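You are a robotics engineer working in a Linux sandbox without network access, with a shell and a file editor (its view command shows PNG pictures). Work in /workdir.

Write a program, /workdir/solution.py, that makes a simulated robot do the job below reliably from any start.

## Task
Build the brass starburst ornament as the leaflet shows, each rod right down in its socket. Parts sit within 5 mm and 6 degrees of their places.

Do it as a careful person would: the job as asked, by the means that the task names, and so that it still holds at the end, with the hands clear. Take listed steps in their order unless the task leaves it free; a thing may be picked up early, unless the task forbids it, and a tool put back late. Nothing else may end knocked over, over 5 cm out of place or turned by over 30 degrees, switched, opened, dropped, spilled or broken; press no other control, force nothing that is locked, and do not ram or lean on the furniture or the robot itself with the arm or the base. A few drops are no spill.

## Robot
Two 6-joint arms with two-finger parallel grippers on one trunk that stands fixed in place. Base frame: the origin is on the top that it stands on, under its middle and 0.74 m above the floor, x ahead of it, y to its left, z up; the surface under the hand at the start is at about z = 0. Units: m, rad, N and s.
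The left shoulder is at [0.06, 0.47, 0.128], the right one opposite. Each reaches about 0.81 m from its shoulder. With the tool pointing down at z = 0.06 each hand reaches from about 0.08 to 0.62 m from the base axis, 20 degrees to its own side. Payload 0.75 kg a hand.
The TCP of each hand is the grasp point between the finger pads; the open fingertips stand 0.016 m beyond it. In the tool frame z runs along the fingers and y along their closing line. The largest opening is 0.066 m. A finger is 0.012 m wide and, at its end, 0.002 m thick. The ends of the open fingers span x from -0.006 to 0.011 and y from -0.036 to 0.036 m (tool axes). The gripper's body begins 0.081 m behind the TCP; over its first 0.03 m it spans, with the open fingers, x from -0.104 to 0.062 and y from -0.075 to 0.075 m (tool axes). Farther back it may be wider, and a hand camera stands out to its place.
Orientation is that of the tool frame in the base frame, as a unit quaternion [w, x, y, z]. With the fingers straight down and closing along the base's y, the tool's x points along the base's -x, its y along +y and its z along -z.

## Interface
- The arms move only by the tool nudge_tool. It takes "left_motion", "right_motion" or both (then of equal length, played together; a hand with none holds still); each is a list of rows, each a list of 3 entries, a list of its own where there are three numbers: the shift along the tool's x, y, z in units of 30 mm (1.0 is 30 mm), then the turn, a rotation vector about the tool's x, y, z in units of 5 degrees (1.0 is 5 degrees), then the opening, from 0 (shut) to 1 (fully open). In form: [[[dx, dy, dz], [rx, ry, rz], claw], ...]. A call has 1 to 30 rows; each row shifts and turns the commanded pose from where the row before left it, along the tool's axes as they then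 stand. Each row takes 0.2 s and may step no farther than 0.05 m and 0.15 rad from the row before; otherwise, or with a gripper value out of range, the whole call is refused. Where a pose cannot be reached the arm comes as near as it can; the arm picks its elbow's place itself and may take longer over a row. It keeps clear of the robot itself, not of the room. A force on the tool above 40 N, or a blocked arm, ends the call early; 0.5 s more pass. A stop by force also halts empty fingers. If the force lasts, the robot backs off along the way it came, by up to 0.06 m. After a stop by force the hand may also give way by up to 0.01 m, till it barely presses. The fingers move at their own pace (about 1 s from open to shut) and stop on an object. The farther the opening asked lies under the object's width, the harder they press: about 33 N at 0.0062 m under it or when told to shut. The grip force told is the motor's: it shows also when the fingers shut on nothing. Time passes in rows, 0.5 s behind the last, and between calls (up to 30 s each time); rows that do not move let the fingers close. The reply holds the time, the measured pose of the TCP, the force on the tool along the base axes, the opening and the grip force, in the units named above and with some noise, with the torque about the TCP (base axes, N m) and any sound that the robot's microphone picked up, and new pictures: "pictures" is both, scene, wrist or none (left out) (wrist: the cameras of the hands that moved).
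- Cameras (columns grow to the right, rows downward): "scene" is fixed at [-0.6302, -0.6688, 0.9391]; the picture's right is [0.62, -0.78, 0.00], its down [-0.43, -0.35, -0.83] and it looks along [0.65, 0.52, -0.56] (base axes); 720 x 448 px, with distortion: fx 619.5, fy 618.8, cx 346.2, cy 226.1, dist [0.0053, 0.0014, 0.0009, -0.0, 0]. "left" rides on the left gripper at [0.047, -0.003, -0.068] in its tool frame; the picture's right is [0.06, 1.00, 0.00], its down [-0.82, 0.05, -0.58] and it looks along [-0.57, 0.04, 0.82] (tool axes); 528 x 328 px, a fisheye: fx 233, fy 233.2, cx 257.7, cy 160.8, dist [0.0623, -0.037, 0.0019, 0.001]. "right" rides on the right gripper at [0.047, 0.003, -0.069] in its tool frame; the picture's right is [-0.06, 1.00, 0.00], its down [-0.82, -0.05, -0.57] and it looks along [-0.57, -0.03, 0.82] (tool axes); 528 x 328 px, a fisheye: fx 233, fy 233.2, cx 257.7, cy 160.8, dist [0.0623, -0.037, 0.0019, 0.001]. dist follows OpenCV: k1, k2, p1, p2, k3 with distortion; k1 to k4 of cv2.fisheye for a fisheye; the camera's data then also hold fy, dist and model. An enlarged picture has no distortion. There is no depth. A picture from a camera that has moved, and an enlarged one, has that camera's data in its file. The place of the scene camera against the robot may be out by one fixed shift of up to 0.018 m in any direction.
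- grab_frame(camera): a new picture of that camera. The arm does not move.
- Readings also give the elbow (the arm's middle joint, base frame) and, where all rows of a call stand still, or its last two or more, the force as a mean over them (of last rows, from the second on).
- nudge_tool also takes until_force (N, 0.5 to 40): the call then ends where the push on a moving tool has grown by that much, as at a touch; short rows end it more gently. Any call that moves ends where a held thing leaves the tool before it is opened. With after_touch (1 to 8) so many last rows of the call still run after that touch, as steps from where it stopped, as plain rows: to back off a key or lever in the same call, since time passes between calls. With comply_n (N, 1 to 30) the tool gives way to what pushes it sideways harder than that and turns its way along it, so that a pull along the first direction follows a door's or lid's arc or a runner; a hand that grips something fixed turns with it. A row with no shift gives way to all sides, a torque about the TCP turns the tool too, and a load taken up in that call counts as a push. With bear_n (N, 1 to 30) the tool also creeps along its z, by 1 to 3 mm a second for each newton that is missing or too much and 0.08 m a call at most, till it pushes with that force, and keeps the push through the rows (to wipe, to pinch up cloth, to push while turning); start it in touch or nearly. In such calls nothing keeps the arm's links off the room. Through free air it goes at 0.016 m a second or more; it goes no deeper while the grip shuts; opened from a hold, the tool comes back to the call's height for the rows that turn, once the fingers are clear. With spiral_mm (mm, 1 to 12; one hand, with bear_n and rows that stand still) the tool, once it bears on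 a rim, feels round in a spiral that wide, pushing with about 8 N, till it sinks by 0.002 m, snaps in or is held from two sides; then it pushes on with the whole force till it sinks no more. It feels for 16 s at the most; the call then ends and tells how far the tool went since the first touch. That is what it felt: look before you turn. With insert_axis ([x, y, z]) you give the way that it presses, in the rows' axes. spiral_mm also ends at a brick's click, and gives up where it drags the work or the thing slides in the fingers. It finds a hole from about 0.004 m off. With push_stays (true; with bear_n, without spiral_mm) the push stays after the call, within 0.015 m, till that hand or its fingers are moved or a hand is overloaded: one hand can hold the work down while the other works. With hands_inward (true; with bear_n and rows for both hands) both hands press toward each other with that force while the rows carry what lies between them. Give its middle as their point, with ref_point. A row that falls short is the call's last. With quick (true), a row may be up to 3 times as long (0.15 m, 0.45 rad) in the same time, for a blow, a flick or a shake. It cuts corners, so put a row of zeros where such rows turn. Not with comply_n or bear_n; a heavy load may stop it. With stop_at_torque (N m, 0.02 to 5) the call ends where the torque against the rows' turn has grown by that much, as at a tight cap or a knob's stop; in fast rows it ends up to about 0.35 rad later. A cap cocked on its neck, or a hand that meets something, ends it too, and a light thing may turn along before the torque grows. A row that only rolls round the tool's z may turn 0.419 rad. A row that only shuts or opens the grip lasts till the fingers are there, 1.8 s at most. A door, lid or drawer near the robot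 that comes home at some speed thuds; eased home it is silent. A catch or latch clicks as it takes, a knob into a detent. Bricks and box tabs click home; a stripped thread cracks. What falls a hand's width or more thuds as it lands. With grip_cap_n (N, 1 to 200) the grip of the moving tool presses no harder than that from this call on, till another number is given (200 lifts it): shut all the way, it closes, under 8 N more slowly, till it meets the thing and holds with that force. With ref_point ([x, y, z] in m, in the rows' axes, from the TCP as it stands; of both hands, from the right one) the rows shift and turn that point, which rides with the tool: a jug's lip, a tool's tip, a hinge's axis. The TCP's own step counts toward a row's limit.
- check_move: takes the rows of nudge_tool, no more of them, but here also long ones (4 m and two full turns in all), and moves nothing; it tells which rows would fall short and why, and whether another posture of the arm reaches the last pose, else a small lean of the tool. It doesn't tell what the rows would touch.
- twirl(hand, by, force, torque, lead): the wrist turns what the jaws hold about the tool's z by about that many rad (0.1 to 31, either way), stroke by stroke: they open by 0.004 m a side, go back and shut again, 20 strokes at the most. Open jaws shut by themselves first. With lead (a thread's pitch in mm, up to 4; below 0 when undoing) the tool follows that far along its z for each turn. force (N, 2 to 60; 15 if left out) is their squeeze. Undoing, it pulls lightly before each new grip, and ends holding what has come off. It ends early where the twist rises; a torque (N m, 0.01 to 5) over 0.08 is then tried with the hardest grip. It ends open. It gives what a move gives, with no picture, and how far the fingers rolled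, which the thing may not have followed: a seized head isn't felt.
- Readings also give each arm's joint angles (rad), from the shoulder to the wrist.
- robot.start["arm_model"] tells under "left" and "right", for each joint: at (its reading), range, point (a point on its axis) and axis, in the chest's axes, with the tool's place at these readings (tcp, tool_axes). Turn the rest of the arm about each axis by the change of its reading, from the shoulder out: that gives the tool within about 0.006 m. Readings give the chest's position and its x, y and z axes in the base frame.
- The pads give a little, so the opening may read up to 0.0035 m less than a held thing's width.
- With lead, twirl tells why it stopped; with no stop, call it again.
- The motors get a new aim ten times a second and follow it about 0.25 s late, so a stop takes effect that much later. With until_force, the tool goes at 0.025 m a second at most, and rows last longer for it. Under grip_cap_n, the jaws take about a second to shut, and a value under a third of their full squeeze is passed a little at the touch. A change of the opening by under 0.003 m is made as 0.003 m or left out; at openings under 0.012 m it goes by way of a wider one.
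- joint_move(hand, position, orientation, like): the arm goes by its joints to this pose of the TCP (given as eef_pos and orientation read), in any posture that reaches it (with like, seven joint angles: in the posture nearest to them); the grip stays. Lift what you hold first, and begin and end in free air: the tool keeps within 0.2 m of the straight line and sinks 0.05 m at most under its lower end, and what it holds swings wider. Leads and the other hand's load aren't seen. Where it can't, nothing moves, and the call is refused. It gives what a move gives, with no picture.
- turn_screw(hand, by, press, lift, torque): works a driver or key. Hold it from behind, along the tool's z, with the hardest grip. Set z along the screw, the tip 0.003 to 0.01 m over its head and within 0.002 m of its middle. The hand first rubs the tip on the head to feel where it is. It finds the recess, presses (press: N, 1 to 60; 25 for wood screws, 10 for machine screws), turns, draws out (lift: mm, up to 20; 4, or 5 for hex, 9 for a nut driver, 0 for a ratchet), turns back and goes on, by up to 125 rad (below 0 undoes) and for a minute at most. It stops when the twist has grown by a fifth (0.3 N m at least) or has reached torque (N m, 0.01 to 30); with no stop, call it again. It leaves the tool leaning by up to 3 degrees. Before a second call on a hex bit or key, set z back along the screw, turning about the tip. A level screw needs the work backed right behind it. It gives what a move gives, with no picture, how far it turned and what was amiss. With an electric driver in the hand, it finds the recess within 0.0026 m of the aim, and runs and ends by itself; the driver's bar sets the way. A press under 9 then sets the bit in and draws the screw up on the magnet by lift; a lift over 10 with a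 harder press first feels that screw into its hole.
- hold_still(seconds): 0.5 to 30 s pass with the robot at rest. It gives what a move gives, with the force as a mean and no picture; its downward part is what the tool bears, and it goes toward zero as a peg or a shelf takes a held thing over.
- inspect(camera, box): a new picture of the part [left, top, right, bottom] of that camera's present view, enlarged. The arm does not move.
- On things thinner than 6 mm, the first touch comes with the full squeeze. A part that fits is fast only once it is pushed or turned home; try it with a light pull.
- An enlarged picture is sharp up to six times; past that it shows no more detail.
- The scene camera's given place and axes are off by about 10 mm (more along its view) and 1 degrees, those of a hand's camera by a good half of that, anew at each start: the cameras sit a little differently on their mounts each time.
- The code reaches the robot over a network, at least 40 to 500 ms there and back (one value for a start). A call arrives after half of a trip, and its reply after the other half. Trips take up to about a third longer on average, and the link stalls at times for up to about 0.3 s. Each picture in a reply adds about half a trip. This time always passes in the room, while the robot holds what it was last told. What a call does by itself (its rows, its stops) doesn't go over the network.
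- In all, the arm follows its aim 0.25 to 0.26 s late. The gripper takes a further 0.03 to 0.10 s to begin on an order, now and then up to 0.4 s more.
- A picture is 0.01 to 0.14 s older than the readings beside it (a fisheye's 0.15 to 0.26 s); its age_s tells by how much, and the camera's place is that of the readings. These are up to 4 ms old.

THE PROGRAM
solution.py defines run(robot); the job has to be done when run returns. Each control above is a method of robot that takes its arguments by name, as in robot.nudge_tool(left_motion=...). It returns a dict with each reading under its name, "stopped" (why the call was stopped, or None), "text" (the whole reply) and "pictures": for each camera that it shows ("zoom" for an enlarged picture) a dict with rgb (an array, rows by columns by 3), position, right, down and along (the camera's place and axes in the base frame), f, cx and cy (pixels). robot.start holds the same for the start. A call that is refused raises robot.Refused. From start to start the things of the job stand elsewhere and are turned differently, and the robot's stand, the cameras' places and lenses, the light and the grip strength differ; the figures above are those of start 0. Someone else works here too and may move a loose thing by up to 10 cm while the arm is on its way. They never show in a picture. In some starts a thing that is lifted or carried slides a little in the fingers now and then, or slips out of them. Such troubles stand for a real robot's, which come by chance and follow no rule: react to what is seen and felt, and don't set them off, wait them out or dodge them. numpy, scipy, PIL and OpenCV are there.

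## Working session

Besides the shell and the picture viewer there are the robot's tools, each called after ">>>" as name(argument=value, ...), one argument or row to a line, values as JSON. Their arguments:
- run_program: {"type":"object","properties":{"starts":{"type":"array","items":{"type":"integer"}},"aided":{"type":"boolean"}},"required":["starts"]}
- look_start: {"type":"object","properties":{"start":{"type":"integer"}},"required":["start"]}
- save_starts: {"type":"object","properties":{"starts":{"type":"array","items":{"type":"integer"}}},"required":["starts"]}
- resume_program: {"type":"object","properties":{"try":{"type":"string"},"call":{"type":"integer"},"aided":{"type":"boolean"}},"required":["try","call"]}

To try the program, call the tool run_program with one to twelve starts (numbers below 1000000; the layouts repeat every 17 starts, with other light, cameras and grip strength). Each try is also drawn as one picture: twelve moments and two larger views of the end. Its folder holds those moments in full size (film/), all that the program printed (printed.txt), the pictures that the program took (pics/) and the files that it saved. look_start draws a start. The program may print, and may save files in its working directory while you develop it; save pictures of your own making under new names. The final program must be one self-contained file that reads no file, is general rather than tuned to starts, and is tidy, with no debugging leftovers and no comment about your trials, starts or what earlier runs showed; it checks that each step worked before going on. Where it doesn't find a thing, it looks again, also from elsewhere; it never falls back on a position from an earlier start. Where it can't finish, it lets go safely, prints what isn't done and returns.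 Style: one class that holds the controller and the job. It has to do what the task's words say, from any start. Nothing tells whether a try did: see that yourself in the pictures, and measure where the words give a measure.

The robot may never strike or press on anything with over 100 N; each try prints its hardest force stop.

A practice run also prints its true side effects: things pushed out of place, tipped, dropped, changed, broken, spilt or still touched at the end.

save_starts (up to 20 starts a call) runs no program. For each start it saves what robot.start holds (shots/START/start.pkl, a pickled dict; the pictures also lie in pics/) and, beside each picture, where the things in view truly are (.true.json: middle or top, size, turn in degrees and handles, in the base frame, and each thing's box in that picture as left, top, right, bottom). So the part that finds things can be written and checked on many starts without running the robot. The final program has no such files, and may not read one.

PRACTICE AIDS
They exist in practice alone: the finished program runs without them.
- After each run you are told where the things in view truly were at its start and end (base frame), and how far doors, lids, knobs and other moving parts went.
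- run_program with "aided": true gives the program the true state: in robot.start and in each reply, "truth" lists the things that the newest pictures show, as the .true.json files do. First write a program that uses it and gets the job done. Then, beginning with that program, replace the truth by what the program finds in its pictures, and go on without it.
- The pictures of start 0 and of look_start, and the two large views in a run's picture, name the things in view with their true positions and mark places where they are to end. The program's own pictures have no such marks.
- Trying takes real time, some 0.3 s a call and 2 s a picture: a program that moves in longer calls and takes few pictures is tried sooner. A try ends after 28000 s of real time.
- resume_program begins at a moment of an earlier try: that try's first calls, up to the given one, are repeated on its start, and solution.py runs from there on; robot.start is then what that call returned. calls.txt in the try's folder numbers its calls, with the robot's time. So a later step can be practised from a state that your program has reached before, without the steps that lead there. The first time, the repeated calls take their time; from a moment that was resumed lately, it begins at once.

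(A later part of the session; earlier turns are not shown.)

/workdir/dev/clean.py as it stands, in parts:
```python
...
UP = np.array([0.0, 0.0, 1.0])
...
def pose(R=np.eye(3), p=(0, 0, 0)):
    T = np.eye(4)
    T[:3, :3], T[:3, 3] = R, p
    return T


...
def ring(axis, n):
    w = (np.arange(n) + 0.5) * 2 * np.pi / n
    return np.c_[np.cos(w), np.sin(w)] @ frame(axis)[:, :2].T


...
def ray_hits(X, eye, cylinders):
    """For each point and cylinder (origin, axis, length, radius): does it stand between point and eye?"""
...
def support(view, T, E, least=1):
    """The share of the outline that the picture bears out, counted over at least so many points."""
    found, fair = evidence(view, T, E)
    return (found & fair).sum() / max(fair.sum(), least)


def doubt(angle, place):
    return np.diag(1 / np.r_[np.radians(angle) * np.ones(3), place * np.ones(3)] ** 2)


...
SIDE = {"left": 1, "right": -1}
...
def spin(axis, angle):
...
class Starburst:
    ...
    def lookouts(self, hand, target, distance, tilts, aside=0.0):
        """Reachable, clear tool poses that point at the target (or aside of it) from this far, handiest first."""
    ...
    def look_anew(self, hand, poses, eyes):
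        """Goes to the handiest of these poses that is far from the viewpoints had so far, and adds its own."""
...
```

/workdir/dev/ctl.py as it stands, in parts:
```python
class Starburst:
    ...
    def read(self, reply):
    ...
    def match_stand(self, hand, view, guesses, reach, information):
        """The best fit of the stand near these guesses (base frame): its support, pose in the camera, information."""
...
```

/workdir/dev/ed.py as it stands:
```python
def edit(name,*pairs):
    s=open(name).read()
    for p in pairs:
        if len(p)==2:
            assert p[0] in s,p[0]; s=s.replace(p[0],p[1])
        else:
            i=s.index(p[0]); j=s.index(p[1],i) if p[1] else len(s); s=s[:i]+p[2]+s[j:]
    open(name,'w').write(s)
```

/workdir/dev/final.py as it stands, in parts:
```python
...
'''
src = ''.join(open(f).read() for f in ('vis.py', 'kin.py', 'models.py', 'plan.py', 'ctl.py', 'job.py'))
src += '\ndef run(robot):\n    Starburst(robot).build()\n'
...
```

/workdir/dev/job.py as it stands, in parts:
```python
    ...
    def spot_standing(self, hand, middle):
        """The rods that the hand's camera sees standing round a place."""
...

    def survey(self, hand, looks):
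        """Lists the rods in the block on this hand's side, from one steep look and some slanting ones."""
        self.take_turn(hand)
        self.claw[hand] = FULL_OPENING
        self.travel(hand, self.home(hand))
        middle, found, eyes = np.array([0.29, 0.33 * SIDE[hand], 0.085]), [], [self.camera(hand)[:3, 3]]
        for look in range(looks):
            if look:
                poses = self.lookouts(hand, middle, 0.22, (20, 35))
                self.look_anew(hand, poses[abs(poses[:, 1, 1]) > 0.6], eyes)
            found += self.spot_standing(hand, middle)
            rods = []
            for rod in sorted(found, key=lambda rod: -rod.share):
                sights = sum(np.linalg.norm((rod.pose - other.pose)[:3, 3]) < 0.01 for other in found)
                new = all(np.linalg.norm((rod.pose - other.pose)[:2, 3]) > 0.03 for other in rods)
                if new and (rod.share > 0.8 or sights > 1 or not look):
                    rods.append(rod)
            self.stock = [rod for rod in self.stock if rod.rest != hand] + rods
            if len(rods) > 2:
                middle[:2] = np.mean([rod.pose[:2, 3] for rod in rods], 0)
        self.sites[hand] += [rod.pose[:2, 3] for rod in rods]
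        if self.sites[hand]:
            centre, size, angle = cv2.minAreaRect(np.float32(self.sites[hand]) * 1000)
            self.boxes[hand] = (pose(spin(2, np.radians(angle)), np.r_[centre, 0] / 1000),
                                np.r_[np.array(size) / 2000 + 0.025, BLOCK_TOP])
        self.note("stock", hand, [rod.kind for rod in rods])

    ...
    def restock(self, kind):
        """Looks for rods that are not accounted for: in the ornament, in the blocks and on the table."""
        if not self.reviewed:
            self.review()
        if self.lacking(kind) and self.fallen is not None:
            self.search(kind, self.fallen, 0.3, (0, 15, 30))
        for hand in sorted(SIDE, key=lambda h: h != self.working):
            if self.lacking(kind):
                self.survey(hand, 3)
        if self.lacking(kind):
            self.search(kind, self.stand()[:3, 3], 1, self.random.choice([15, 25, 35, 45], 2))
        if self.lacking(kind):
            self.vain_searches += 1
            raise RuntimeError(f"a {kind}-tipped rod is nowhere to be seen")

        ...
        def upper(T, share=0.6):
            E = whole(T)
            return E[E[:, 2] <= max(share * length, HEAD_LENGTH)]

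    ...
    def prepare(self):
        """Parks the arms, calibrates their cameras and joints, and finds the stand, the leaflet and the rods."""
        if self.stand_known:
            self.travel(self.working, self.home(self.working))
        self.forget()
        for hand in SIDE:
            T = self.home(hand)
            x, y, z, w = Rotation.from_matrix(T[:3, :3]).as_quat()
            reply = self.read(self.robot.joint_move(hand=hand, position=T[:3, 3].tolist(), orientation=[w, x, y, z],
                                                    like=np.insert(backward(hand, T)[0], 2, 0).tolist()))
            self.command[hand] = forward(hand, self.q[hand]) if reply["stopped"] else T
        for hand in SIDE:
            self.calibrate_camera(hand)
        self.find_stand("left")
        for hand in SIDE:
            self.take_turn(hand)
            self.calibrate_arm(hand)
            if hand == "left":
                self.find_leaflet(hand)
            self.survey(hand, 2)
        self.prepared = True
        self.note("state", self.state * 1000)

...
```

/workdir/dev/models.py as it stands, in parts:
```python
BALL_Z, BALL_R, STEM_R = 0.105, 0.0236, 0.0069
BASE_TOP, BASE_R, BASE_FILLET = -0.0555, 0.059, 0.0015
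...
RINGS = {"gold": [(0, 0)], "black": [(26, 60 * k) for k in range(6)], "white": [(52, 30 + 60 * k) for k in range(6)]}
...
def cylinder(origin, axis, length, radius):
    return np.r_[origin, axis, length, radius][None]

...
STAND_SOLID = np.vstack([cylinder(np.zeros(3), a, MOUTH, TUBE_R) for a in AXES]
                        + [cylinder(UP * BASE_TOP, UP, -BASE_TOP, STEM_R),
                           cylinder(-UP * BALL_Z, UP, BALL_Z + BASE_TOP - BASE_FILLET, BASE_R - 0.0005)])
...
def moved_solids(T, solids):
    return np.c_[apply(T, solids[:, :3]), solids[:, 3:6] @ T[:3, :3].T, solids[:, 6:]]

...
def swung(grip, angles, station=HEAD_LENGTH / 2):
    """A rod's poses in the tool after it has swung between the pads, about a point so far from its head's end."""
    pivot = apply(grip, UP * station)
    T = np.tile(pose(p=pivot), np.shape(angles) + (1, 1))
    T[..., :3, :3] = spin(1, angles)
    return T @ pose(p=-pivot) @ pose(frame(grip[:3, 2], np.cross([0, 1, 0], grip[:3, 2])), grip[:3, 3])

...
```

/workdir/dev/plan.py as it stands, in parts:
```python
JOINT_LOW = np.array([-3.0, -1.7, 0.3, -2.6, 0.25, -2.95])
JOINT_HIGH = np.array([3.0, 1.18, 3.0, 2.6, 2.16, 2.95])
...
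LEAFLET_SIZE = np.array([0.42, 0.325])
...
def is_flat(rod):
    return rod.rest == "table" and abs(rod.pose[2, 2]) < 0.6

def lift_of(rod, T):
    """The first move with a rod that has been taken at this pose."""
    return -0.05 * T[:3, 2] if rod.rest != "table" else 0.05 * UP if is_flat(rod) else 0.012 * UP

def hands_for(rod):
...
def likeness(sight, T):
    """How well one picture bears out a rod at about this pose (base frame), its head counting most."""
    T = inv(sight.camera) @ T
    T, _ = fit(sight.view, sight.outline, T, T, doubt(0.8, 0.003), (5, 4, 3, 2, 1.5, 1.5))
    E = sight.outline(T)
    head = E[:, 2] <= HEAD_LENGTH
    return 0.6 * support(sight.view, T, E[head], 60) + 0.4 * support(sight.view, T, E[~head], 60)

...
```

```bash
cd /workdir/dev; for r in 5 11; do echo == $r; grep " PICK left\| spot left\| width \|MEDDLE block left\|TROUBLE\| lying \|LAY" ../runs/020_start$r/notes.txt | cut -c1-190 | head -34; done
```

```text
== 5
94 #8 spot left g0.95@0.367,0.309 b0.87@0.313,0.371 b0.88@0.302,0.259 w0.98@0.373,0.365 w0.91@0.307,0.315 w0.95@0.362,0.253
104 #9 spot left g0.91@0.368,0.308 b0.97@0.303,0.258 b0.97@0.314,0.370 w0.93@0.309,0.314 w1.00@0.374,0.364 w0.96@0.363,0.253
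172  PICK left gold left [0.37 0.31 0.16] -56.0 0.0146 0.21 0.0402 0.0254 330 0
192  width 0.0132 [ 0.5 -0.4  0.1]
202  TROUBLE the stand is not where it was
264 #31 spot left b0.86@0.303,0.262 b0.85@0.313,0.375 w1.00@0.373,0.368 w0.89@0.308,0.318 w0.94@0.362,0.257
269 #32 spot left b0.97@0.302,0.261 b0.97@0.313,0.372 b0.96@0.357,0.200 w1.00@0.307,0.315 w1.00@0.361,0.254 w1.00@0.372,0.365
276 #33 spot left b0.97@0.304,0.261 b0.98@0.315,0.373 b0.92@0.359,0.200 w0.99@0.310,0.317 w0.95@0.375,0.367 w0.87@0.364,0.255
276  PICK left black left [0.3  0.26 0.13] 12.0 0.0146 0.19 0.0754 0.0317 270 0
293  width 0.0134 [-0.8  0.9  0.6]
317  MEDDLE block left [-41.89 -42.95]
317  PICK left black left [0.27 0.33 0.13] 6.0 0.0146 0.26 0.0734 0.0271 0 0
330  TROUBLE the rod is not where it was
360 #49 spot left b0.89@0.313,0.374 w1.00@0.373,0.367 w0.89@0.308,0.317 w0.96@0.362,0.256
370 #50 spot left b0.97@0.314,0.373 w0.91@0.309,0.317 w0.96@0.374,0.367 w0.99@0.363,0.256
375 #51 spot left b0.98@0.314,0.374 w1.00@0.374,0.367 w0.98@0.308,0.317 w0.95@0.362,0.255
528 #77 lying 0.44 [357.8  200.18  22.44 355.5  202.93 136.38]
535 #79 lying 0.74 [354.7  200.36 116.63 359.41 200.65   2.73]
535  PICK left black table [0.35 0.2  0.13] 6.0 0.0146 0.12 0.0874 0.0407 90 0
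553  width 0.0132 [-0.9  0.2  1.7]
580  PICK left black left [0.31 0.37 0.13] 0.0 0.0146 0.0915 0.077 0.0306 255 0
592  width 0.0131 [ 0.6 -0.9  1. ]
642  width 0.0135 [ 0.7 -0.5  3.3]
684  width 0.0135 [0.4 1.  2.2]
719  width 0.0135 [-0.8 -0.7  0.9]
757  width 0.0135 [-0.1  0.   3.1]
819  width 0.0133 [-1.3 -1.6  0.7]
858  width 0.0133 [-0.4 -0.5  2.2]
871  TROUBLE the stand is not where it was
958  PICK left white left [0.37 0.37 0.11] 18.0 0.0146 0.2 0.0714 0.043 285 0
979  width 0.0134 [-1.5  0.8  0.2]
1008  PICK left white left [0.31 0.32 0.11] 0.0 0.0146 0.2 0.0859 0.043 240 0
1023  width 0.0134 [-1.8  0.9 -0.3]
1052  PICK left white left [0.36 0.26 0.11] 0.0 0.0146 0.22 0.0827 0.043 300 0
== 11
108 #8 spot left b0.71@0.171,0.306 b0.70@0.222,0.241 b0.94@0.186,0.416 w1.00@0.246,0.408 w1.00@0.230,0.297 w0.94@0.179,0.361
116 #9 spot left g0.96@0.239,0.354 b0.96@0.171,0.307 b0.93@0.187,0.417 b0.89@0.223,0.243 w1.00@0.230,0.297 w1.00@0.178,0.360 w0.94@0.247,0.408
172  PICK left gold left [0.24 0.35 0.16] 12.0 0.0146 0.5 0.0369 0.0213 30 0
200  width 0.0136 [0.2 0.3 0.2]
202  TROUBLE stopped in row 7 (left hand): the held thing left the tool; the commanded pose is now the measured one
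227 #23 lying 0.36 [236.86 350.88   7.11 227.49 348.31 145.77]
233 #25 lying 0.65 [238.19 355.49 144.99 239.85 359.17   6.05]
240 #27 lying 0.82 [244.82 357.63 139.22 249.25 359.82   0.31]
240  PICK left gold table [0.24 0.36 0.15] 12.0 0.0146 0.4 0.0474 0.0241 195 0
259  width 0.0136 [-1.4  0.7 -0.7]
268  TROUBLE the stand is not where it was
324  PICK left black left [0.17 0.31 0.13] 20.0 0.0146 0.76 0.0203 0.0185 60 0
344  width 0.0136 [-0.6  0.6  0.5]
376  MEDDLE block left [55.76 22.16]
376  PICK left black left [0.24 0.44 0.13] 0.0 0.0146 0.15 0.0597 0.0308 180 0
391  TROUBLE the rod is not where it was
420 #52 spot left b0.70@0.226,0.239 b0.84@0.193,0.413 w0.96@0.251,0.406 w1.00@0.234,0.294 w0.98@0.183,0.359
427 #53 spot left b0.93@0.227,0.241 b0.91@0.195,0.416 w0.97@0.251,0.406 w1.00@0.234,0.295 w1.00@0.183,0.359
438 #54 spot left b0.93@0.227,0.240 b0.89@0.193,0.413 w0.98@0.184,0.360 w1.00@0.235,0.296 w0.97@0.252,0.406
438  PICK left black left [0.19 0.42 0.13] 12.0 0.0146 0.6 0.0376 0.019 15 0
456  width 0.0133 [-1.4  2.  -0.2]
501  PICK left black left [0.23 0.24 0.13] 0.0 0.0146 0.0706 0.0782 0.0393 300 0
513  width 0.0136 [0.9 0.  0.9]
558  TROUBLE the rod is not where it was
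647  width 0.0133 [-1.6 -1.   0.6]
700  width 0.0133 [ 1.  -1.1  2.5]
747  width 0.0133 [1.7 0.9 1.7]
808  width 0.0133 [ 0.4 -1.  -0.4]
863  width 0.0133 [1.2 0.6 0.8]
908  width 0.0133 [ 0.  -0.4  1.8]
920  TROUBLE the stand is not where it was
1014  PICK left white left [0.18 0.36 0.11] -56.0 0.0146 0.7 0.0373 0.018 330 0
1038  width 0.0133 [-0.6 -0.8  0.3]
1073  PICK left white left [0.25 0.41 0.11] 6.0 0.0146 0.33 0.0575 0.0268 330 0
```

```bash
cd /workdir/dev; cat > ff.py <<'EOF'
import sys,glob,re
for d in sorted(sum([glob.glob('/workdir/runs/'+a+'*') for a in sys.argv[1:]],[])):
    L=open(d+'/notes.txt').read().split('\n'); print('==',d[14:])
    for i,l in enumerate(L):
        if ' feed False' in l or (' feed True' in l and any(' feed False' in x for x in L[max(0,i-22):i])):
            j=i
            while ' INSERT' not in L[j]: j-=1
            blk=L[j:i]; held=[x for x in blk if ' held ' in x][-1]; 
            print(l.split()[0],l.split()[-1],' '.join(L[j].split()[2:5]),'slant',re.findall(r'\[[^\]]*\]',held)[1],'off',[x.split('off')[1].split()[0] for x in blk if ' off ' in x],'tips',[re.sub(r'\s+',' ',x.split('tip')[1]) for x in blk if '  tip ' in x][:4])
EOF
python3 ff.py 020_start8 020_start1/ 020_start1 020_start7 | cut -c1-230 | awk '!s[$0]++'
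```

```text
== 020_start1
656 False right 6 0.0188 slant [-1.01 -0.07] off ['1.24'] tips [' [ 3.45 2.97 -0.35] 7.4']
671 False right 6 0.0194 slant [-0.38 -0.07] off ['0.42'] tips [' [-1.17 -0.49 -3.58] 1.16', ' [-2.88 -2.51 -7.65] -0.0662']
689 True right 6 0.0205 slant [-3.44  0.04] off ['0.39'] tips [' [-0.24 -0.41 -3.58] 1.6', ' [-0.4 -0.63 -6.04] 0.15', ' [ -0.6 -0.58 -10.61] -0.91', ' [ 0. -0.61 -17.6 ] 1.03']
791 False right 10 2.71 slant [20.94 -0.18] off ['0.56'] tips [' [-1.8 2.99 -0.77] 3.25']
819 False right 10 1.92 slant [20.8  -0.08] off ['0.55'] tips [' [-2.83 0.27 -0.14] 4.23']
841 True right 10 1.83 slant [20.84 -0.07] off ['0.26'] tips [' [-0.09 -0.94 -2.1 ] 2.34', ' [ 0.24 -0.38 -5.61] 1.56', ' [ 0.6 -0.04 -8.25] 0.0525', ' [ 0.44 -0.42 -15.39] 0.47']Traceback (most recent call last):
  File "/workdir/dev/ff.py", line 3, in <module>
    L=open(d+'/notes.txt').read().split('\n'); print('==',d[14:])
      ~~~~^^^^^^^^^^^^^^^^
NotADirectoryError: [Errno 20] Not a directory: '/workdir/runs/020_start1/calls.txt/notes.txt'
```

```bash
cd /workdir/dev; python3 ff.py 020_start8 020_start7 019 018| cut -c1-200
```

```text
== 018_start18
418 False right 6 0.0122 slant [-1.98 -0.37] off ['1.66'] tips []
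435 True right 6 0.0199 slant [-1.93 -0.35] off ['0.0443'] tips [' [ 0.57 -0.17 -2.59] 0.27', ' [ 0.24 0.38 -4.22] 1.48', ' [ 0.55 -0.1 -6. ] 1.66', ' [ 0.78 0.35 -8.4 ] 1.81']
468 False right 5 0.0917 slant [-1.15 -0.48] off ['0.18'] tips [' [ 2.21 1.22 -0.19] 5.8']
491 True right 5 0.0926 slant [-1.26 -0.36] off ['0.19'] tips [' [-0.61 -0.36 -3.72] 0.56', ' [-0.71 -0.15 -6.46] 1.49', ' [ -0.64 0.24 -10.39] 0.59', ' [ -1.05 -0.38 -17.72] 1.21']
== 018_start19
== 018_start22
708 False right 12 0.23 slant [-1.15 -0.29] off ['0.34'] tips [' [ 0.85 -2.72 -5.49] 1.47']
733 False right 12 0.25 slant [ 1.01 -0.41] off ['0.51'] tips [' [ 1.64 -2.05 -4.9 ] 1.23']
754 False right 12 0.19 slant [ 2.88 -0.09] off ['0.25'] tips [' [ 0.46 -2.86 -0.03] 5.09']
780 False right 12 0.15 slant [ 2.92 -0.07] off ['0.55'] tips [' [ 0.67 -1.14 0.44] 5.02', ' [ 1.09 -1.23 0.45] 6.9', ' [ 2.23 -1.57 0.37] 7.79']
800 True right 12 0.15 slant [3.68 0.02] off ['0.56'] tips [' [ 0.45 -0.71 -4.46] 2.06', ' [ 0.36 -1.19 -5.89] 2.0', ' [ 0.99 -1.4 -12.06] 2.11', ' [ 0.9 -1.42 -18.98] 1.85']
== 018_start27
603 False right 12 0.4 slant [-51.85   0.03] off ['0.44'] tips [' [ 0.48 -1.7 1.02] 2.92', ' [ 0.73 -1.27 1.12] 3.19', ' [ 1.09 -1.97 0.9 ] 5.31', ' [ 0.63 -3.5 0.72] 7.37']
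625 False right 12 0.41 slant [-50.49  -0.67] off ['0.53'] tips [' [ 0.11 -1.97 1.2 ] 3.53', ' [ 0.29 -1.68 1.2 ] 5.82', ' [ 0.46 -1.95 1.03] 4.61', ' [ 0.63 -2.13 0.88] 6.38']
643 False right 12 0.41 slant [-50.8   -0.57] off ['0.39'] tips [' [ 0.41 1.54 -0.86] 2.92', ' [ 0.7 2.66 -4.4 ] 1.91']
664 True right 12 0.41 slant [-50.93  -0.02] off ['0.2'] tips [' [-1.13 1.06 -4.41] 2.47', ' [-1.58 -0.5 -7.05] 2.31', ' [ -0.99 -0.18 -10.55] 2.35', ' [ -0.94 0.62 -19.31] 1.33']
== 018_start32
280 False left 3 0.0125 slant [ 0.02 -0.23] off ['2.0'] tips []
297 True left 3 0.0124 slant [ 0.1  -0.14] off ['0.46'] tips [' [ 0.2 0.15 -4.58] 1.12', ' [ -0.18 0.11 -10.81] 0.9', ' [ 0.8 1.58 -19.28] 0.38', ' [ 0.26 0.8 -22.05] 3.22']
483 False right 4 0.11 slant [-0.71 -0.06] off ['0.97'] tips [' [2.71 3.34 0.16] 8.65']
507 True right 4 0.11 slant [ 0.08 -0.01] off ['0.36'] tips [' [-1.3 0.35 -4.33] 0.91', ' [-1.56 0.12 -4.84] -1.17', ' [ -2.7 0.25 -12.67] 0.14', ' [ -0.8 0.34 -15.48] -0.15']
== 018_start33
606 False right 5 0.12 slant [-1.15 -0.02] off ['0.6'] tips [' [-1.83 -2.33 -5.12] -0.44']
637 True right 5 0.12 slant [-3.23 -1.59] off ['0.54'] tips [' [ 0.02 -0.42 -0.46] 0.99', ' [ 0.63 0.44 -1.25] 2.04', ' [ 0.4 0.19 -4.4 ] 0.92', ' [-0.16 -0.03 -5.92] 0.45']
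789 False right 10 0.11 slant [-2.26 -0.02] off ['0.26'] tips [' [-1.5 1.71 0.25] 2.81', ' [ 0.77 3.97 -2.74] -0.4']
800 False right 10 0.11 slant [-0.53 -0.63] off ['0.16'] tips [' [4.39 0.57 0.81] 3.35']
823 True right 10 0.11 slant [ 0.26 -0.66] off ['0.5'] tips [' [ 0.03 0.42 -3.53] 1.16', ' [ 0.15 0.61 -5.69] -0.0014', ' [ -0.33 0.27 -10.91] 1.86', ' [ -0.45 0.28 -17.77] 0.38']
== 019_start0
720 False right 12 0.35 slant [-56.42   0.48] off ['0.37'] tips [' [ 0.98 -0.06 -0.94] 2.82', ' [ 1.01 -0.32 -1.1 ] 3.05', ' [ 1.51 -0.42 -1.51] 4.08', ' [ 1.55 -0.46 -1.6 ] 4.57']
736 True right 12 0.35 slant [-56.79  -0.18] off ['0.28'] tips [' [ 0.15 0.19 -2.71] 1.52', ' [-0.09 0.36 -5.24] 1.94', ' [ 0.32 0.39 -10.89] 1.15', ' [ 0.42 0.37 -18.44] 1.52']
819 False right 10 0.11 slant [-0.61  0.32] off ['0.37'] tips [' [3.73 4.82 1.53] 9.63']
838 True right 10 0.11 slant [ 2.84 -0.36] off ['0.5'] tips [' [-1.68 -0.28 -2.57] 0.71', ' [-1.78 -1.06 -5.31] 1.97', ' [ -1.13 -0.3 -11.24] 2.01', ' [ -1.26 -0.39 -17.99] 1.57']
== 019_start11
== 019_start12
466 False left 2 0.1 slant [-0.96 -0.42] off ['1.64'] tips []
1341 False left 7 0.38 slant [-62.55   0.1 ] off ['0.35'] tips [' [ 0.31 -1.11 -2.1 ] 2.73', ' [ 0.41 -1.58 -2.22] 1.99', ' [ 0.01 -3.15 -2.25] 4.24']
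== 019_start3
488 False right 5 0.0213 slant [-0.38  0.8 ] off ['0.42'] tips [' [-0.39 2.56 -2.94] 1.1']
512 True right 5 0.0215 slant [0.78 0.51] off ['0.78'] tips [' [-1.23 -0.68 -3.58] 0.75', ' [-1. -0.6 -5.17] 0.8', ' [ -0.54 -0.31 -10.34] 0.69', ' [ -0.2 0.05 -17.69] 1.07']
== 019_start4
== 019_start6
== 019_start8
== 019_start9
1038 False right 12 0.34 slant [-58.36  -0.08] off ['0.44'] tips [' [ 2.51 0.54 -0.92] 2.7']
1057 True right 12 0.34 slant [-58.99  -0.67] off ['0.18'] tips [' [ 0.04 -0.54 -1.87] 1.98', ' [-0.23 -0.26 -5.07] 0.79', ' [ 0.15 0.3 -10.86] 1.12', ' [ 0.43 0.14 -17.2 ] 1.08']
== 020_start7
263 False left 0 0.22 slant [13.83  0.11] off ['0.5'] tips [' [ 0.36 -2.69 -0.27] 4.27']
1088 False left 9 0.49 slant [-54.54  -0.39] off ['0.34'] tips [' [ 0.18 -1.4 -2.02] 1.54', ' [-1.12 -2.69 -1.67] 0.4']
1109 True left 9 0.53 slant [-55.13  -0.08] off ['0.23'] tips [' [-0.03 -0.59 -2.84] 0.24', ' [-0.4 -0.4 -5.36] 1.08', ' [ -0.75 -0.71 -10.35] 1.42', ' [ -0.94 -0.3 -17.46] 1.77']
== 020_start8
700 False right 1 0.3 slant [-52.85  -0.58] off ['1.58'] tips []
720 False right 1 0.31 slant [-52.92  -0.48] off ['0.51'] tips [' [ 2.31 -0.88 0.15] 4.49', ' [2.65 0.43 0.17] 5.79']
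745 True right 1 0.32 slant [-53.35  -0.39] off ['0.53'] tips [' [-0.12 -0.38 -6.71] 2.02', ' [ 0.21 -0.79 -13.23] 1.26', ' [ 0.2 -0.68 -20.26] 1.81', ' [ 0.75 -0.08 -22.14] 2.76']
1124 False left 9 0.56 slant [23.35  0.43] off ['2.44'] tips []
1151 False left 9 0.55 slant [22.98  0.34] off ['1.12'] tips [' [-2.66 -0.64 -0.13] 12.35']
1173 False left 9 0.56 slant [22.89  1.82] off ['1.6'] tips []
1200 False left 9 0.65 slant [22.9   1.59] off ['1.49'] tips []
1229 False left 9 0.62 slant [22.79  1.28] off ['0.59'] tips [' [-1.87 1.01 -0.24] 11.71', ' [-4.01 -1.58 -1.15] 13.73']
1263 True left 9 0.61 slant [22.49  3.22] off ['0.28'] tips [' [ 2. 0.22 -3.13] 0.66', ' [ 1.54 0.97 -5.1 ] 0.79', ' [ 0.03 1.27 -11.23] 0.83', ' [ -0.6 0.62 -16.92] 0.84']
```

```bash
cd /workdir/dev; python3 - <<'EOF'
from ed import edit
edit('plan.py',
('''    return -0.05 * T[:3, 2] if rod.rest != "table" else 0.05 * UP if is_flat(rod) else 0.012 * UP
''','''    if rod.rest != "table" or T[2, 2] < -0.96:
        return -0.05 * T[:3, 2]
    return UP * (0.05 if is_flat(rod) else 0.012)
'''))
edit('job.py',
('''    def survey(self, hand, looks):
        """Lists the rods in the block on this hand's side, from one steep look and some slanting ones."""''',
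'''    def survey(self, hand):
        """Lists the rods in the block on this hand's side, from one steep look and a slanting one at either end."""'''),
('''        for look in range(looks):
            if look:
                poses = self.lookouts(hand, middle, 0.22, (20, 35))
                self.look_anew(hand, poses[abs(poses[:, 1, 1]) > 0.6], eyes)
            found += self.spot_standing(hand, middle)
''','''        for outward in (0, 0.04, -0.04):
            place = middle + [0, outward * SIDE[hand], 0]
            if outward:
                poses = self.lookouts(hand, place, 0.22, (20, 35))
                self.look_anew(hand, poses[abs(poses[:, 1, 1]) > 0.6], eyes)
            found += self.spot_standing(hand, place)
'''),
('''sights > 1 or not look):''','''sights > 1 or not outward):'''),
('''self.survey(hand, 3)''','''self.survey(hand)'''),
('''self.survey(hand, 2)''','''self.survey(hand)'''))
EOF
python3 final.py clean.py; awk 'length>120{print NR": "$0}' clean.py
```

```text
unused const _
1646 lines; over 120: [204, 263, 335, 610, 620, 805, 868, 969, 970, 1074, 1155, 1157, 1190, 1235, 1321, 1390, 1407]
204:         across, along = [np.linalg.norm(g, axis=2) for g in (gx * t[..., 1:] - gy * t[..., :1], gx * t[..., :1] + gy * t[..., 1:])]
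263: AXES = np.array([spin(2, np.radians(a)) @ spin(1, np.radians(t)) @ UP for sockets in RINGS.values() for t, a in sockets])
335:     E = np.vstack([head[~ray_hits(head[:, :3], eye, solid[1:])[:, 0]], shaft[~ray_hits(shaft[:, :3], eye, solid[:1])[:, 0]]])
610:     return max(((sorted(likeness(sight, T) for sight in sights)[-2], T) for T in fits), key=lambda f: f[0], default=(0, None))
620: SLANTS = {"gold": (0, 6, 12, 16, -56, -62), "black": (0, 6, 12, 16, 20, -56, -62), "white": (0, 6, 12, 18, 24, -56, -62)}
805:             parts += [capsule(apply(S, 0.036 * u - 0.08 * UP), apply(S, -0.036 * u - 0.08 * UP), 0.03) for u in ring(UP, 12)[:6]]
868:             via = np.clip(via + self.random.normal(size=6) * self.random.uniform(0, 0.1) / weights, JOINT_LOW, JOINT_HIGH)
969:             guesses = [shifted(S @ pose(spin(2, a)), k * (S[:3, 3] - eye)) for k in (-0.05, 0, 0.05) for a in (-0.07, 0, 0.07)]
970:             score, T, H = max((score, T, H), self.match_stand(hand, view, guesses, reach, doubt(3, 0.012)), key=lambda r: r[0])
1074:             self.boxes["leaflet"] = best[1] @ pose(p=[0, LEAFLET_SIZE[1] / 2, -0.1]), np.r_[LEAFLET_SIZE / 2, 0.1] + 0.01
1155:         brass = np.vstack([STAND_SOLID[:-1], cylinder(-0.018 * UP, UP, 0.036, BALL_R), cylinder(BASE_TOP * UP, UP, 0.004, 0.016)])
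1157:         return np.vstack([moved_solids(S, brass + pad * np.r_[np.zeros(6), 1, 1])] + [rod_solid(*rod, pad) for rod in rods])
1190:         """Looks for a fallen rod on the table and in the ornament, outward from a place, and takes it into the stock."""
1235:         """Looks at the ornament from several sides to learn which sockets hold a rod, and which of these stand proud."""
1321:         """The best hand and grip to bring a rod to a socket: the cost, the hand, the grip and the pose over the socket."""
1390:         """Measures how the rod lies in the fingers, where it may have swung by so many degrees. Tells if that worked."""
1407:                 fits.append((support(view, T, upper(T, 0), 25) + 0.4 * min(clearness / 3, 1) - needed, swung(mount @ T, 0)))
```

```bash
cd /workdir/dev; python3 - <<'EOF'
from ed import edit
edit('vis.py',
('''        across, along = [np.linalg.norm(g, axis=2) for g in (gx * t[..., 1:] - gy * t[..., :1], gx * t[..., :1] + gy * t[..., 1:])]
''','''        across = np.linalg.norm(gx * t[..., 1:] - gy * t[..., :1], axis=2)
        along = np.linalg.norm(gx * t[..., :1] + gy * t[..., 1:], axis=2)
'''))
edit('models.py',
('''AXES = np.array([spin(2, np.radians(a)) @ spin(1, np.radians(t)) @ UP for sockets in RINGS.values() for t, a in sockets])''',
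'''AXES = np.array([spin(2, np.radians(azimuth)) @ spin(1, np.radians(tilt)) @ UP
                 for sockets in RINGS.values() for tilt, azimuth in sockets])'''),
('''    E = np.vstack([head[~ray_hits(head[:, :3], eye, solid[1:])[:, 0]], shaft[~ray_hits(shaft[:, :3], eye, solid[:1])[:, 0]]])''',
'''    E = np.vstack([head[~ray_hits(head[:, :3], eye, solid[1:])[:, 0]],
                   shaft[~ray_hits(shaft[:, :3], eye, solid[:1])[:, 0]]])'''))
edit('plan.py',
('''    return max(((sorted(likeness(sight, T) for sight in sights)[-2], T) for T in fits), key=lambda f: f[0], default=(0, None))''',
'''    rated = [(sorted(likeness(sight, T) for sight in sights)[-2], T) for T in fits]
    return max(rated, key=lambda f: f[0], default=(0, None))'''),
('''SLANTS = {"gold": (0, 6, 12, 16, -56, -62), "black": (0, 6, 12, 16, 20, -56, -62), "white": (0, 6, 12, 18, 24, -56, -62)}''',
'''SLANTS = {"gold": (0, 6, 12, 16, -56, -62),
          "black": (0, 6, 12, 16, 20, -56, -62),
          "white": (0, 6, 12, 18, 24, -56, -62)}'''))
edit('ctl.py',
('''0.03) for u in ring(UP, 12)[:6]]''','''0.03)
                      for u in ring(UP, 12)[:6]]'''),
('''            via = np.clip(via + self.random.normal(size=6) * self.random.uniform(0, 0.1) / weights, JOINT_LOW, JOINT_HIGH)
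''','''            via = via + self.random.normal(size=6) * self.random.uniform(0, 0.1) / weights
            via = np.clip(via, JOINT_LOW, JOINT_HIGH)
'''),
('''k * (S[:3, 3] - eye)) for k in (-0.05, 0, 0.05) for a in (-0.07, 0, 0.07)]
            score, T, H = max((score, T, H), self.match_stand(hand, view, guesses, reach, doubt(3, 0.012)), key=lambda r: r[0])''',
'''k * (S[:3, 3] - eye))
                       for k in (-0.05, 0, 0.05) for a in (-0.07, 0, 0.07)]
            wider = self.match_stand(hand, view, guesses, reach, doubt(3, 0.012))
            score, T, H = max((score, T, H), wider, key=lambda r: r[0])'''))
edit('job.py',
('''            self.boxes["leaflet"] = best[1] @ pose(p=[0, LEAFLET_SIZE[1] / 2, -0.1]), np.r_[LEAFLET_SIZE / 2, 0.1] + 0.01''',
'''            self.boxes["leaflet"] = (best[1] @ pose(p=[0, LEAFLET_SIZE[1] / 2, -0.1]),
                                     np.r_[LEAFLET_SIZE / 2, 0.1] + 0.01)'''),
('''        brass = np.vstack([STAND_SOLID[:-1], cylinder(-0.018 * UP, UP, 0.036, BALL_R), cylinder(BASE_TOP * UP, UP, 0.004, 0.016)])
''','''        brass = np.vstack([STAND_SOLID[:-1], cylinder(-0.018 * UP, UP, 0.036, BALL_R),
                           cylinder(BASE_TOP * UP, UP, 0.004, 0.016)])
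        brass[:, 6:] += pad
'''),
('''moved_solids(S, brass + pad * np.r_[np.zeros(6), 1, 1])''','''moved_solids(S, brass)'''),
('''"""Looks for a fallen rod on the table and in the ornament, outward from a place, and takes it into the stock."""''',
 '''"""Looks for a fallen rod on the table and in the ornament, outward from a place, and adds it to the stock."""'''),
('''"""Looks at the ornament from several sides to learn which sockets hold a rod, and which of these stand proud."""''',
 '''"""Looks at the ornament from several sides to learn which sockets hold a rod, and which rods stand proud."""'''),
('''"""The best hand and grip to bring a rod to a socket: the cost, the hand, the grip and the pose over the socket."""''',
 '''"""The best way to bring a rod to a socket: its cost, the hand, the grip and the pose over the socket."""'''),
('''"""Measures how the rod lies in the fingers, where it may have swung by so many degrees. Tells if that worked."""''',
 '''"""Measures how the rod lies in the fingers, having swung by up to so many degrees. Tells if that worked."""'''),
('''                fits.append((support(view, T, upper(T, 0), 25) + 0.4 * min(clearness / 3, 1) - needed, swung(mount @ T, 0)))''',
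'''                shown = support(view, T, upper(T, 0), 25) + 0.4 * min(clearness / 3, 1)
                fits.append((shown - needed, swung(mount @ T, 0)))'''))
EOF
python3 final.py clean.py; sed -n 1,60p clean.py; grep -n "^[A-Z_, ]* = \|^class \|^# " clean.py | cut -c1-140
```

```text
unused const _
1660 lines; over 120: []
"""Builds the brass starburst: the gold-tipped rod first, then the six black-tipped, then the six white-tipped ones.

Stand, rods and fingertips are measured by fitting their outlines to the hand cameras' pictures. Each rod is
taken by its head, measured in the fingers, aimed at its socket by sight and fed down to the socket's floor.
A rod that is lost on the way is searched for and picked up again. Poses are 4 x 4 matrices; units are m and rad.
"""
from types import SimpleNamespace as Rod, SimpleNamespace as Sight

import cv2
import numpy as np
from scipy.optimize import linear_sum_assignment
from scipy.spatial.transform import Rotation

UP = np.array([0.0, 0.0, 1.0])


def unit(v):
    v = np.asarray(v, float)
    return v / (np.linalg.norm(v, axis=-1, keepdims=True) + 1e-12)


def turn(v):
    return Rotation.from_rotvec(np.array(v, float)).as_matrix()


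def turn_of(R):
    return Rotation.from_matrix(np.array(R[:3, :3])).as_rotvec()


def pose(R=np.eye(3), p=(0, 0, 0)):
    T = np.eye(4)
    T[:3, :3], T[:3, 3] = R, p
    return T


def inv(T):
    return pose(T[:3, :3].T, -T[:3, :3].T @ T[:3, 3])


def apply(T, X):
    return np.asarray(X) @ T[:3, :3].T + T[:3, 3]


def frame(z, x_hint=(0.83, 0.55, 0.1)):
    z = unit(z)
    x = unit(np.asarray(x_hint, float) - z * np.dot(x_hint, z))
    return np.c_[x, np.cross(z, x), z]


def ring(axis, n):
    w = (np.arange(n) + 0.5) * 2 * np.pi / n
    return np.c_[np.cos(w), np.sin(w)] @ frame(axis)[:, :2].T


def view_of(picture, blur=0.8):
    rgb = cv2.GaussianBlur(np.asarray(picture["rgb"], np.float32), (0, 0), blur)
    glare = np.float32(rgb.min(2) > 238)
    rgb = rgb * (110 / max(float(np.mean(rgb)), 30)) + 15
    root = 2 * np.sqrt(rgb)
14:UP = np.array([0.0, 0.0, 1.0])
15:CORNERS = np.array([[x, y, z] for x in (-1, 1) for y in (-1, 1) for z in (-1, 1)])
32:    T = np.eye(4)
68:    Y = np.asarray(Y)
111:    V = eye - X
126:    Y = apply(T, E[:, :3])
156:    H = information
158:        E = outline(T)
163:        J = np.c_[np.cross(Y - T[:3, 3], g), g]
168:            H = J.T @ (J * w[:, None]) + information
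170:        T = pose(turn(step[:3]) @ T[:3, :3], T[:3, 3] + step[3:])
210:SIDE = {"left": 1, "right": -1}
211:OTHER = {"left": "right", "right": "left"}
212:UPPER_ARM, ELBOW_SET, FOREARM, HAND = 0.3059, 0.1962, 0.3, 0.1998
218:    R = np.zeros(angle.shape + (3, 3))
236:    T = np.zeros(q.shape[:-1] + (4, 4))
254:    R = np.swapaxes(spin(2, heading) @ spin(1, upper + bend), -1, -2) @ T[..., :3, :3]
259:BALL_Z, BALL_R, STEM_R = 0.105, 0.0236, 0.0069
260:BASE_TOP, BASE_R, BASE_FILLET = -0.0555, 0.059, 0.0015
261:MOUTH, TUBE_R, LIP, BORE_R, CHAMFER = 0.046, 0.00526, 0.0006, 0.00334, 0.00144
262:RINGS = {"gold": [(0, 0)], "black": [(26, 60 * k) for k in range(6)], "white": [(52, 30 + 60 * k) for k in range(6)]}
263:KINDS = [kind for kind, sockets in RINGS.items() for _ in sockets]
264:AXES = np.array([spin(2, np.radians(azimuth)) @ spin(1, np.radians(tilt)) @ UP
266:LENGTH = {"gold": 0.15, "black": 0.125, "white": 0.1}
267:HEAD_R, HEAD_LENGTH, HEAD_FILLET, SHAFT_R, TIP_FILLET = 0.0073, 0.022, 0.0037, 0.0029, 0.0008
268:SEAT = 0.024
269:BLOCK_TOP, ROD_FOOT = 0.04, 0.008
286:STAND_SOLID = np.vstack([cylinder(np.zeros(3), a, MOUTH, TUBE_R) for a in AXES]
297:    R = spin(2, heading) @ spin(1, np.pi / 2 + (HEAD_R - SHAFT_R) / LENGTH[kind])
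310:        E = np.vstack([bore[open_to_eye & (i not in filled)], end_outline(eye, axis * MOUTH, axis, TUBE_R, LIP, 28),
315:    E = np.vstack([edge(BALL_R * out, np.cross(unit(eye), u), out),
319:    E = np.vstack(parts + [np.c_[E, np.full(len(E), -1)]])
320:    X = E[:, :3] + 0.0002 * E[:, 6:9]
337:    E = np.vstack([head[~ray_hits(head[:, :3], eye, solid[1:])[:, 0]],
399:        E = outline(T)
421:    T = np.tile(pose(p=pivot), np.shape(angles) + (1, 1))
434:    X = np.swapaxes(grips @ arc, 1, 2)[..., :3]
446:JOINT_LOW = np.array([-3.0, -1.7, 0.3, -2.6, 0.25, -2.95])
447:JOINT_HIGH = np.array([3.0, 1.18, 3.0, 2.6, 2.16, 2.95])
448:FULL_SPAN = 0.601
449:FULL_OPENING, NEAR_OPENING = 0.066, 0.032
450:GRIP_POINT, TIP_GRIP_POINT = np.array([0.003, 0.0, 0.004]), np.array([0.0055, 0.0, 0.01])
451:ROOM_LOW, ROOM_HIGH = np.array([-0.3, -0.68, 0.0]), np.array([0.68, 0.555, 1.0])
452:LEAFLET_SIZE = np.array([0.42, 0.325])
453:LEAFLET_LEAN = np.radians(54.5)
465:MAST = np.r_[capsule([0, 0, 0], [0, 0, 0.06], 0.052), capsule([0.005, 0, 0.08], [-0.18, 0, 0.59], 0.024),
467:BODY = np.array([[x, y, -0.101, 0.022] for x in (-0.025, 0.01, 0.043) for y in (-0.056, -0.028, 0, 0.028, 0.056)]
470:FINGER = np.array([[0.004, 0.002, 0.011, 0.007], [0.003, 0.004, 0.0, 0.01], [0.003, 0.007, -0.015, 0.014],
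485:    A, D = capsules[:, :3], capsules[:, 3:6] - capsules[:, :3]
495:    R = spin(1, np.radians(slant))
533:    T = T.copy()
546:    X = np.stack([*np.meshgrid(xs, ys, indexing="ij"), np.full((len(xs), len(ys)), height)], -1)
547:    Y = apply(inv(camera), X)
558:    X = np.stack([*np.meshgrid(place[0] + steps, place[1] + steps, indexing="ij"), np.full(valid.shape, height)], -1)
598:    T = inv(sight.camera) @ T
599:    T, _ = fit(sight.view, sight.outline, T, T, doubt(0.8, 0.003), (5, 4, 3, 2, 1.5, 1.5))
600:    E = sight.outline(T)
622:ROLLS = np.array([pose(spin(2, a)) for a in np.arange(24) * np.pi / 12])
623:# A held rod's tip shows either beyond the fingertips or, slanting far the other way, in the gap between the fingers.
624:SLANTS = {"gold": (0, 6, 12, 16, -56, -62),
627:LYING_SLANTS = (-56, -62, -68, -76)
628:ODD_SLANTS = (-175, -160, -140, -118, -104, -90, -76, -62, 0, 25, 45, 66, 78, 90, 104, 118)
629:HOVER = 0.01
630:AWKWARD, TOO_TIGHT, HOPELESS = 25, 60, 150
631:SETBACKS, SEARCHES = 20, 3
639:class Starburst:
642:    BAND = np.array([4.4, 7.5, 7.5, 2.0, 1.6, 4.2]) * 1e-3
643:    TRIM = np.array([12, 20, 24, 12, 12, 12]) * 1e-3
677:            J = (forward(hand, q + 1e-5 * np.eye(6))[:, :3, 3] - place).T / 1e-5
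719:            T = inv(self.camera(hand, state)) @ self.stand(state)
726:            J = np.array([(r - miss(x + 1e-6 * e)) / 1e-6 for e in np.eye(len(x))]).T
808:            S = self.stand()
821:        T = self.tool(hand, q)
920:            E = finger_outline(self.width[hand])
955:            E = outline(T)
963:                T, _ = fit(view, crown, T, start, information, (4, 3))
964:            T, H = fit(view, outline, T, start, information, (5, 4, 3, 2.5, 2, 1.5, 1.5, 1.5))
972:        S = self.stand()
1036:                        S = self.camera(hand) @ T
1073:            R = spin(2, heading * SIDE[hand]) @ spin(1, np.pi - pitch)
1079:            T = pose(spin(2, yaw) @ spin(0, LEAFLET_LEAN))
1127:            E = moved_edges(T, rod_outline(apply(inv(T), camera[:3, 3]), shown)[::4])
1165:        S = self.stand()
1218:                T = lying(kind, ends.mean(0), np.arctan2(T[1, 2], T[0, 2]))
1220:                T = pose(frame(T[:3, 2], -UP + 0.001), T[:3, 3] + UP * max(SHAFT_R - ends[:, 2].min(), 0))
1230:            E = whole(T)
1234:            E = outline(T)
1241:        T = max((self.fit_rod(view, outline, T, doubt(1.2, 0.003))[1] for T in starts), key=worth)
1255:            S = self.see_stand(hand)
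1267:            T = self.stand() @ seated(i) @ pose(p=-np.median(lifts[i]) * UP)
1318:        S = self.stand()
1410:            E = whole(T)
1416:                T, _ = fit(view, whole, inv(mount) @ grip, inv(mount) @ grip, doubt(1, 0.0015), (3, 2, 1.5, 1.5, 1.5))
1434:            E = whole(T)
1437:        T = inv(mount) @ grip
1440:        T, _ = fit(view, outline, T, T, information, (4, 3, 2, 1.5, 1.5))
1441:        E = outline(T)
1549:            S = self.see_stand(hand, reach=0)
1579:            T = self.home(hand)
```

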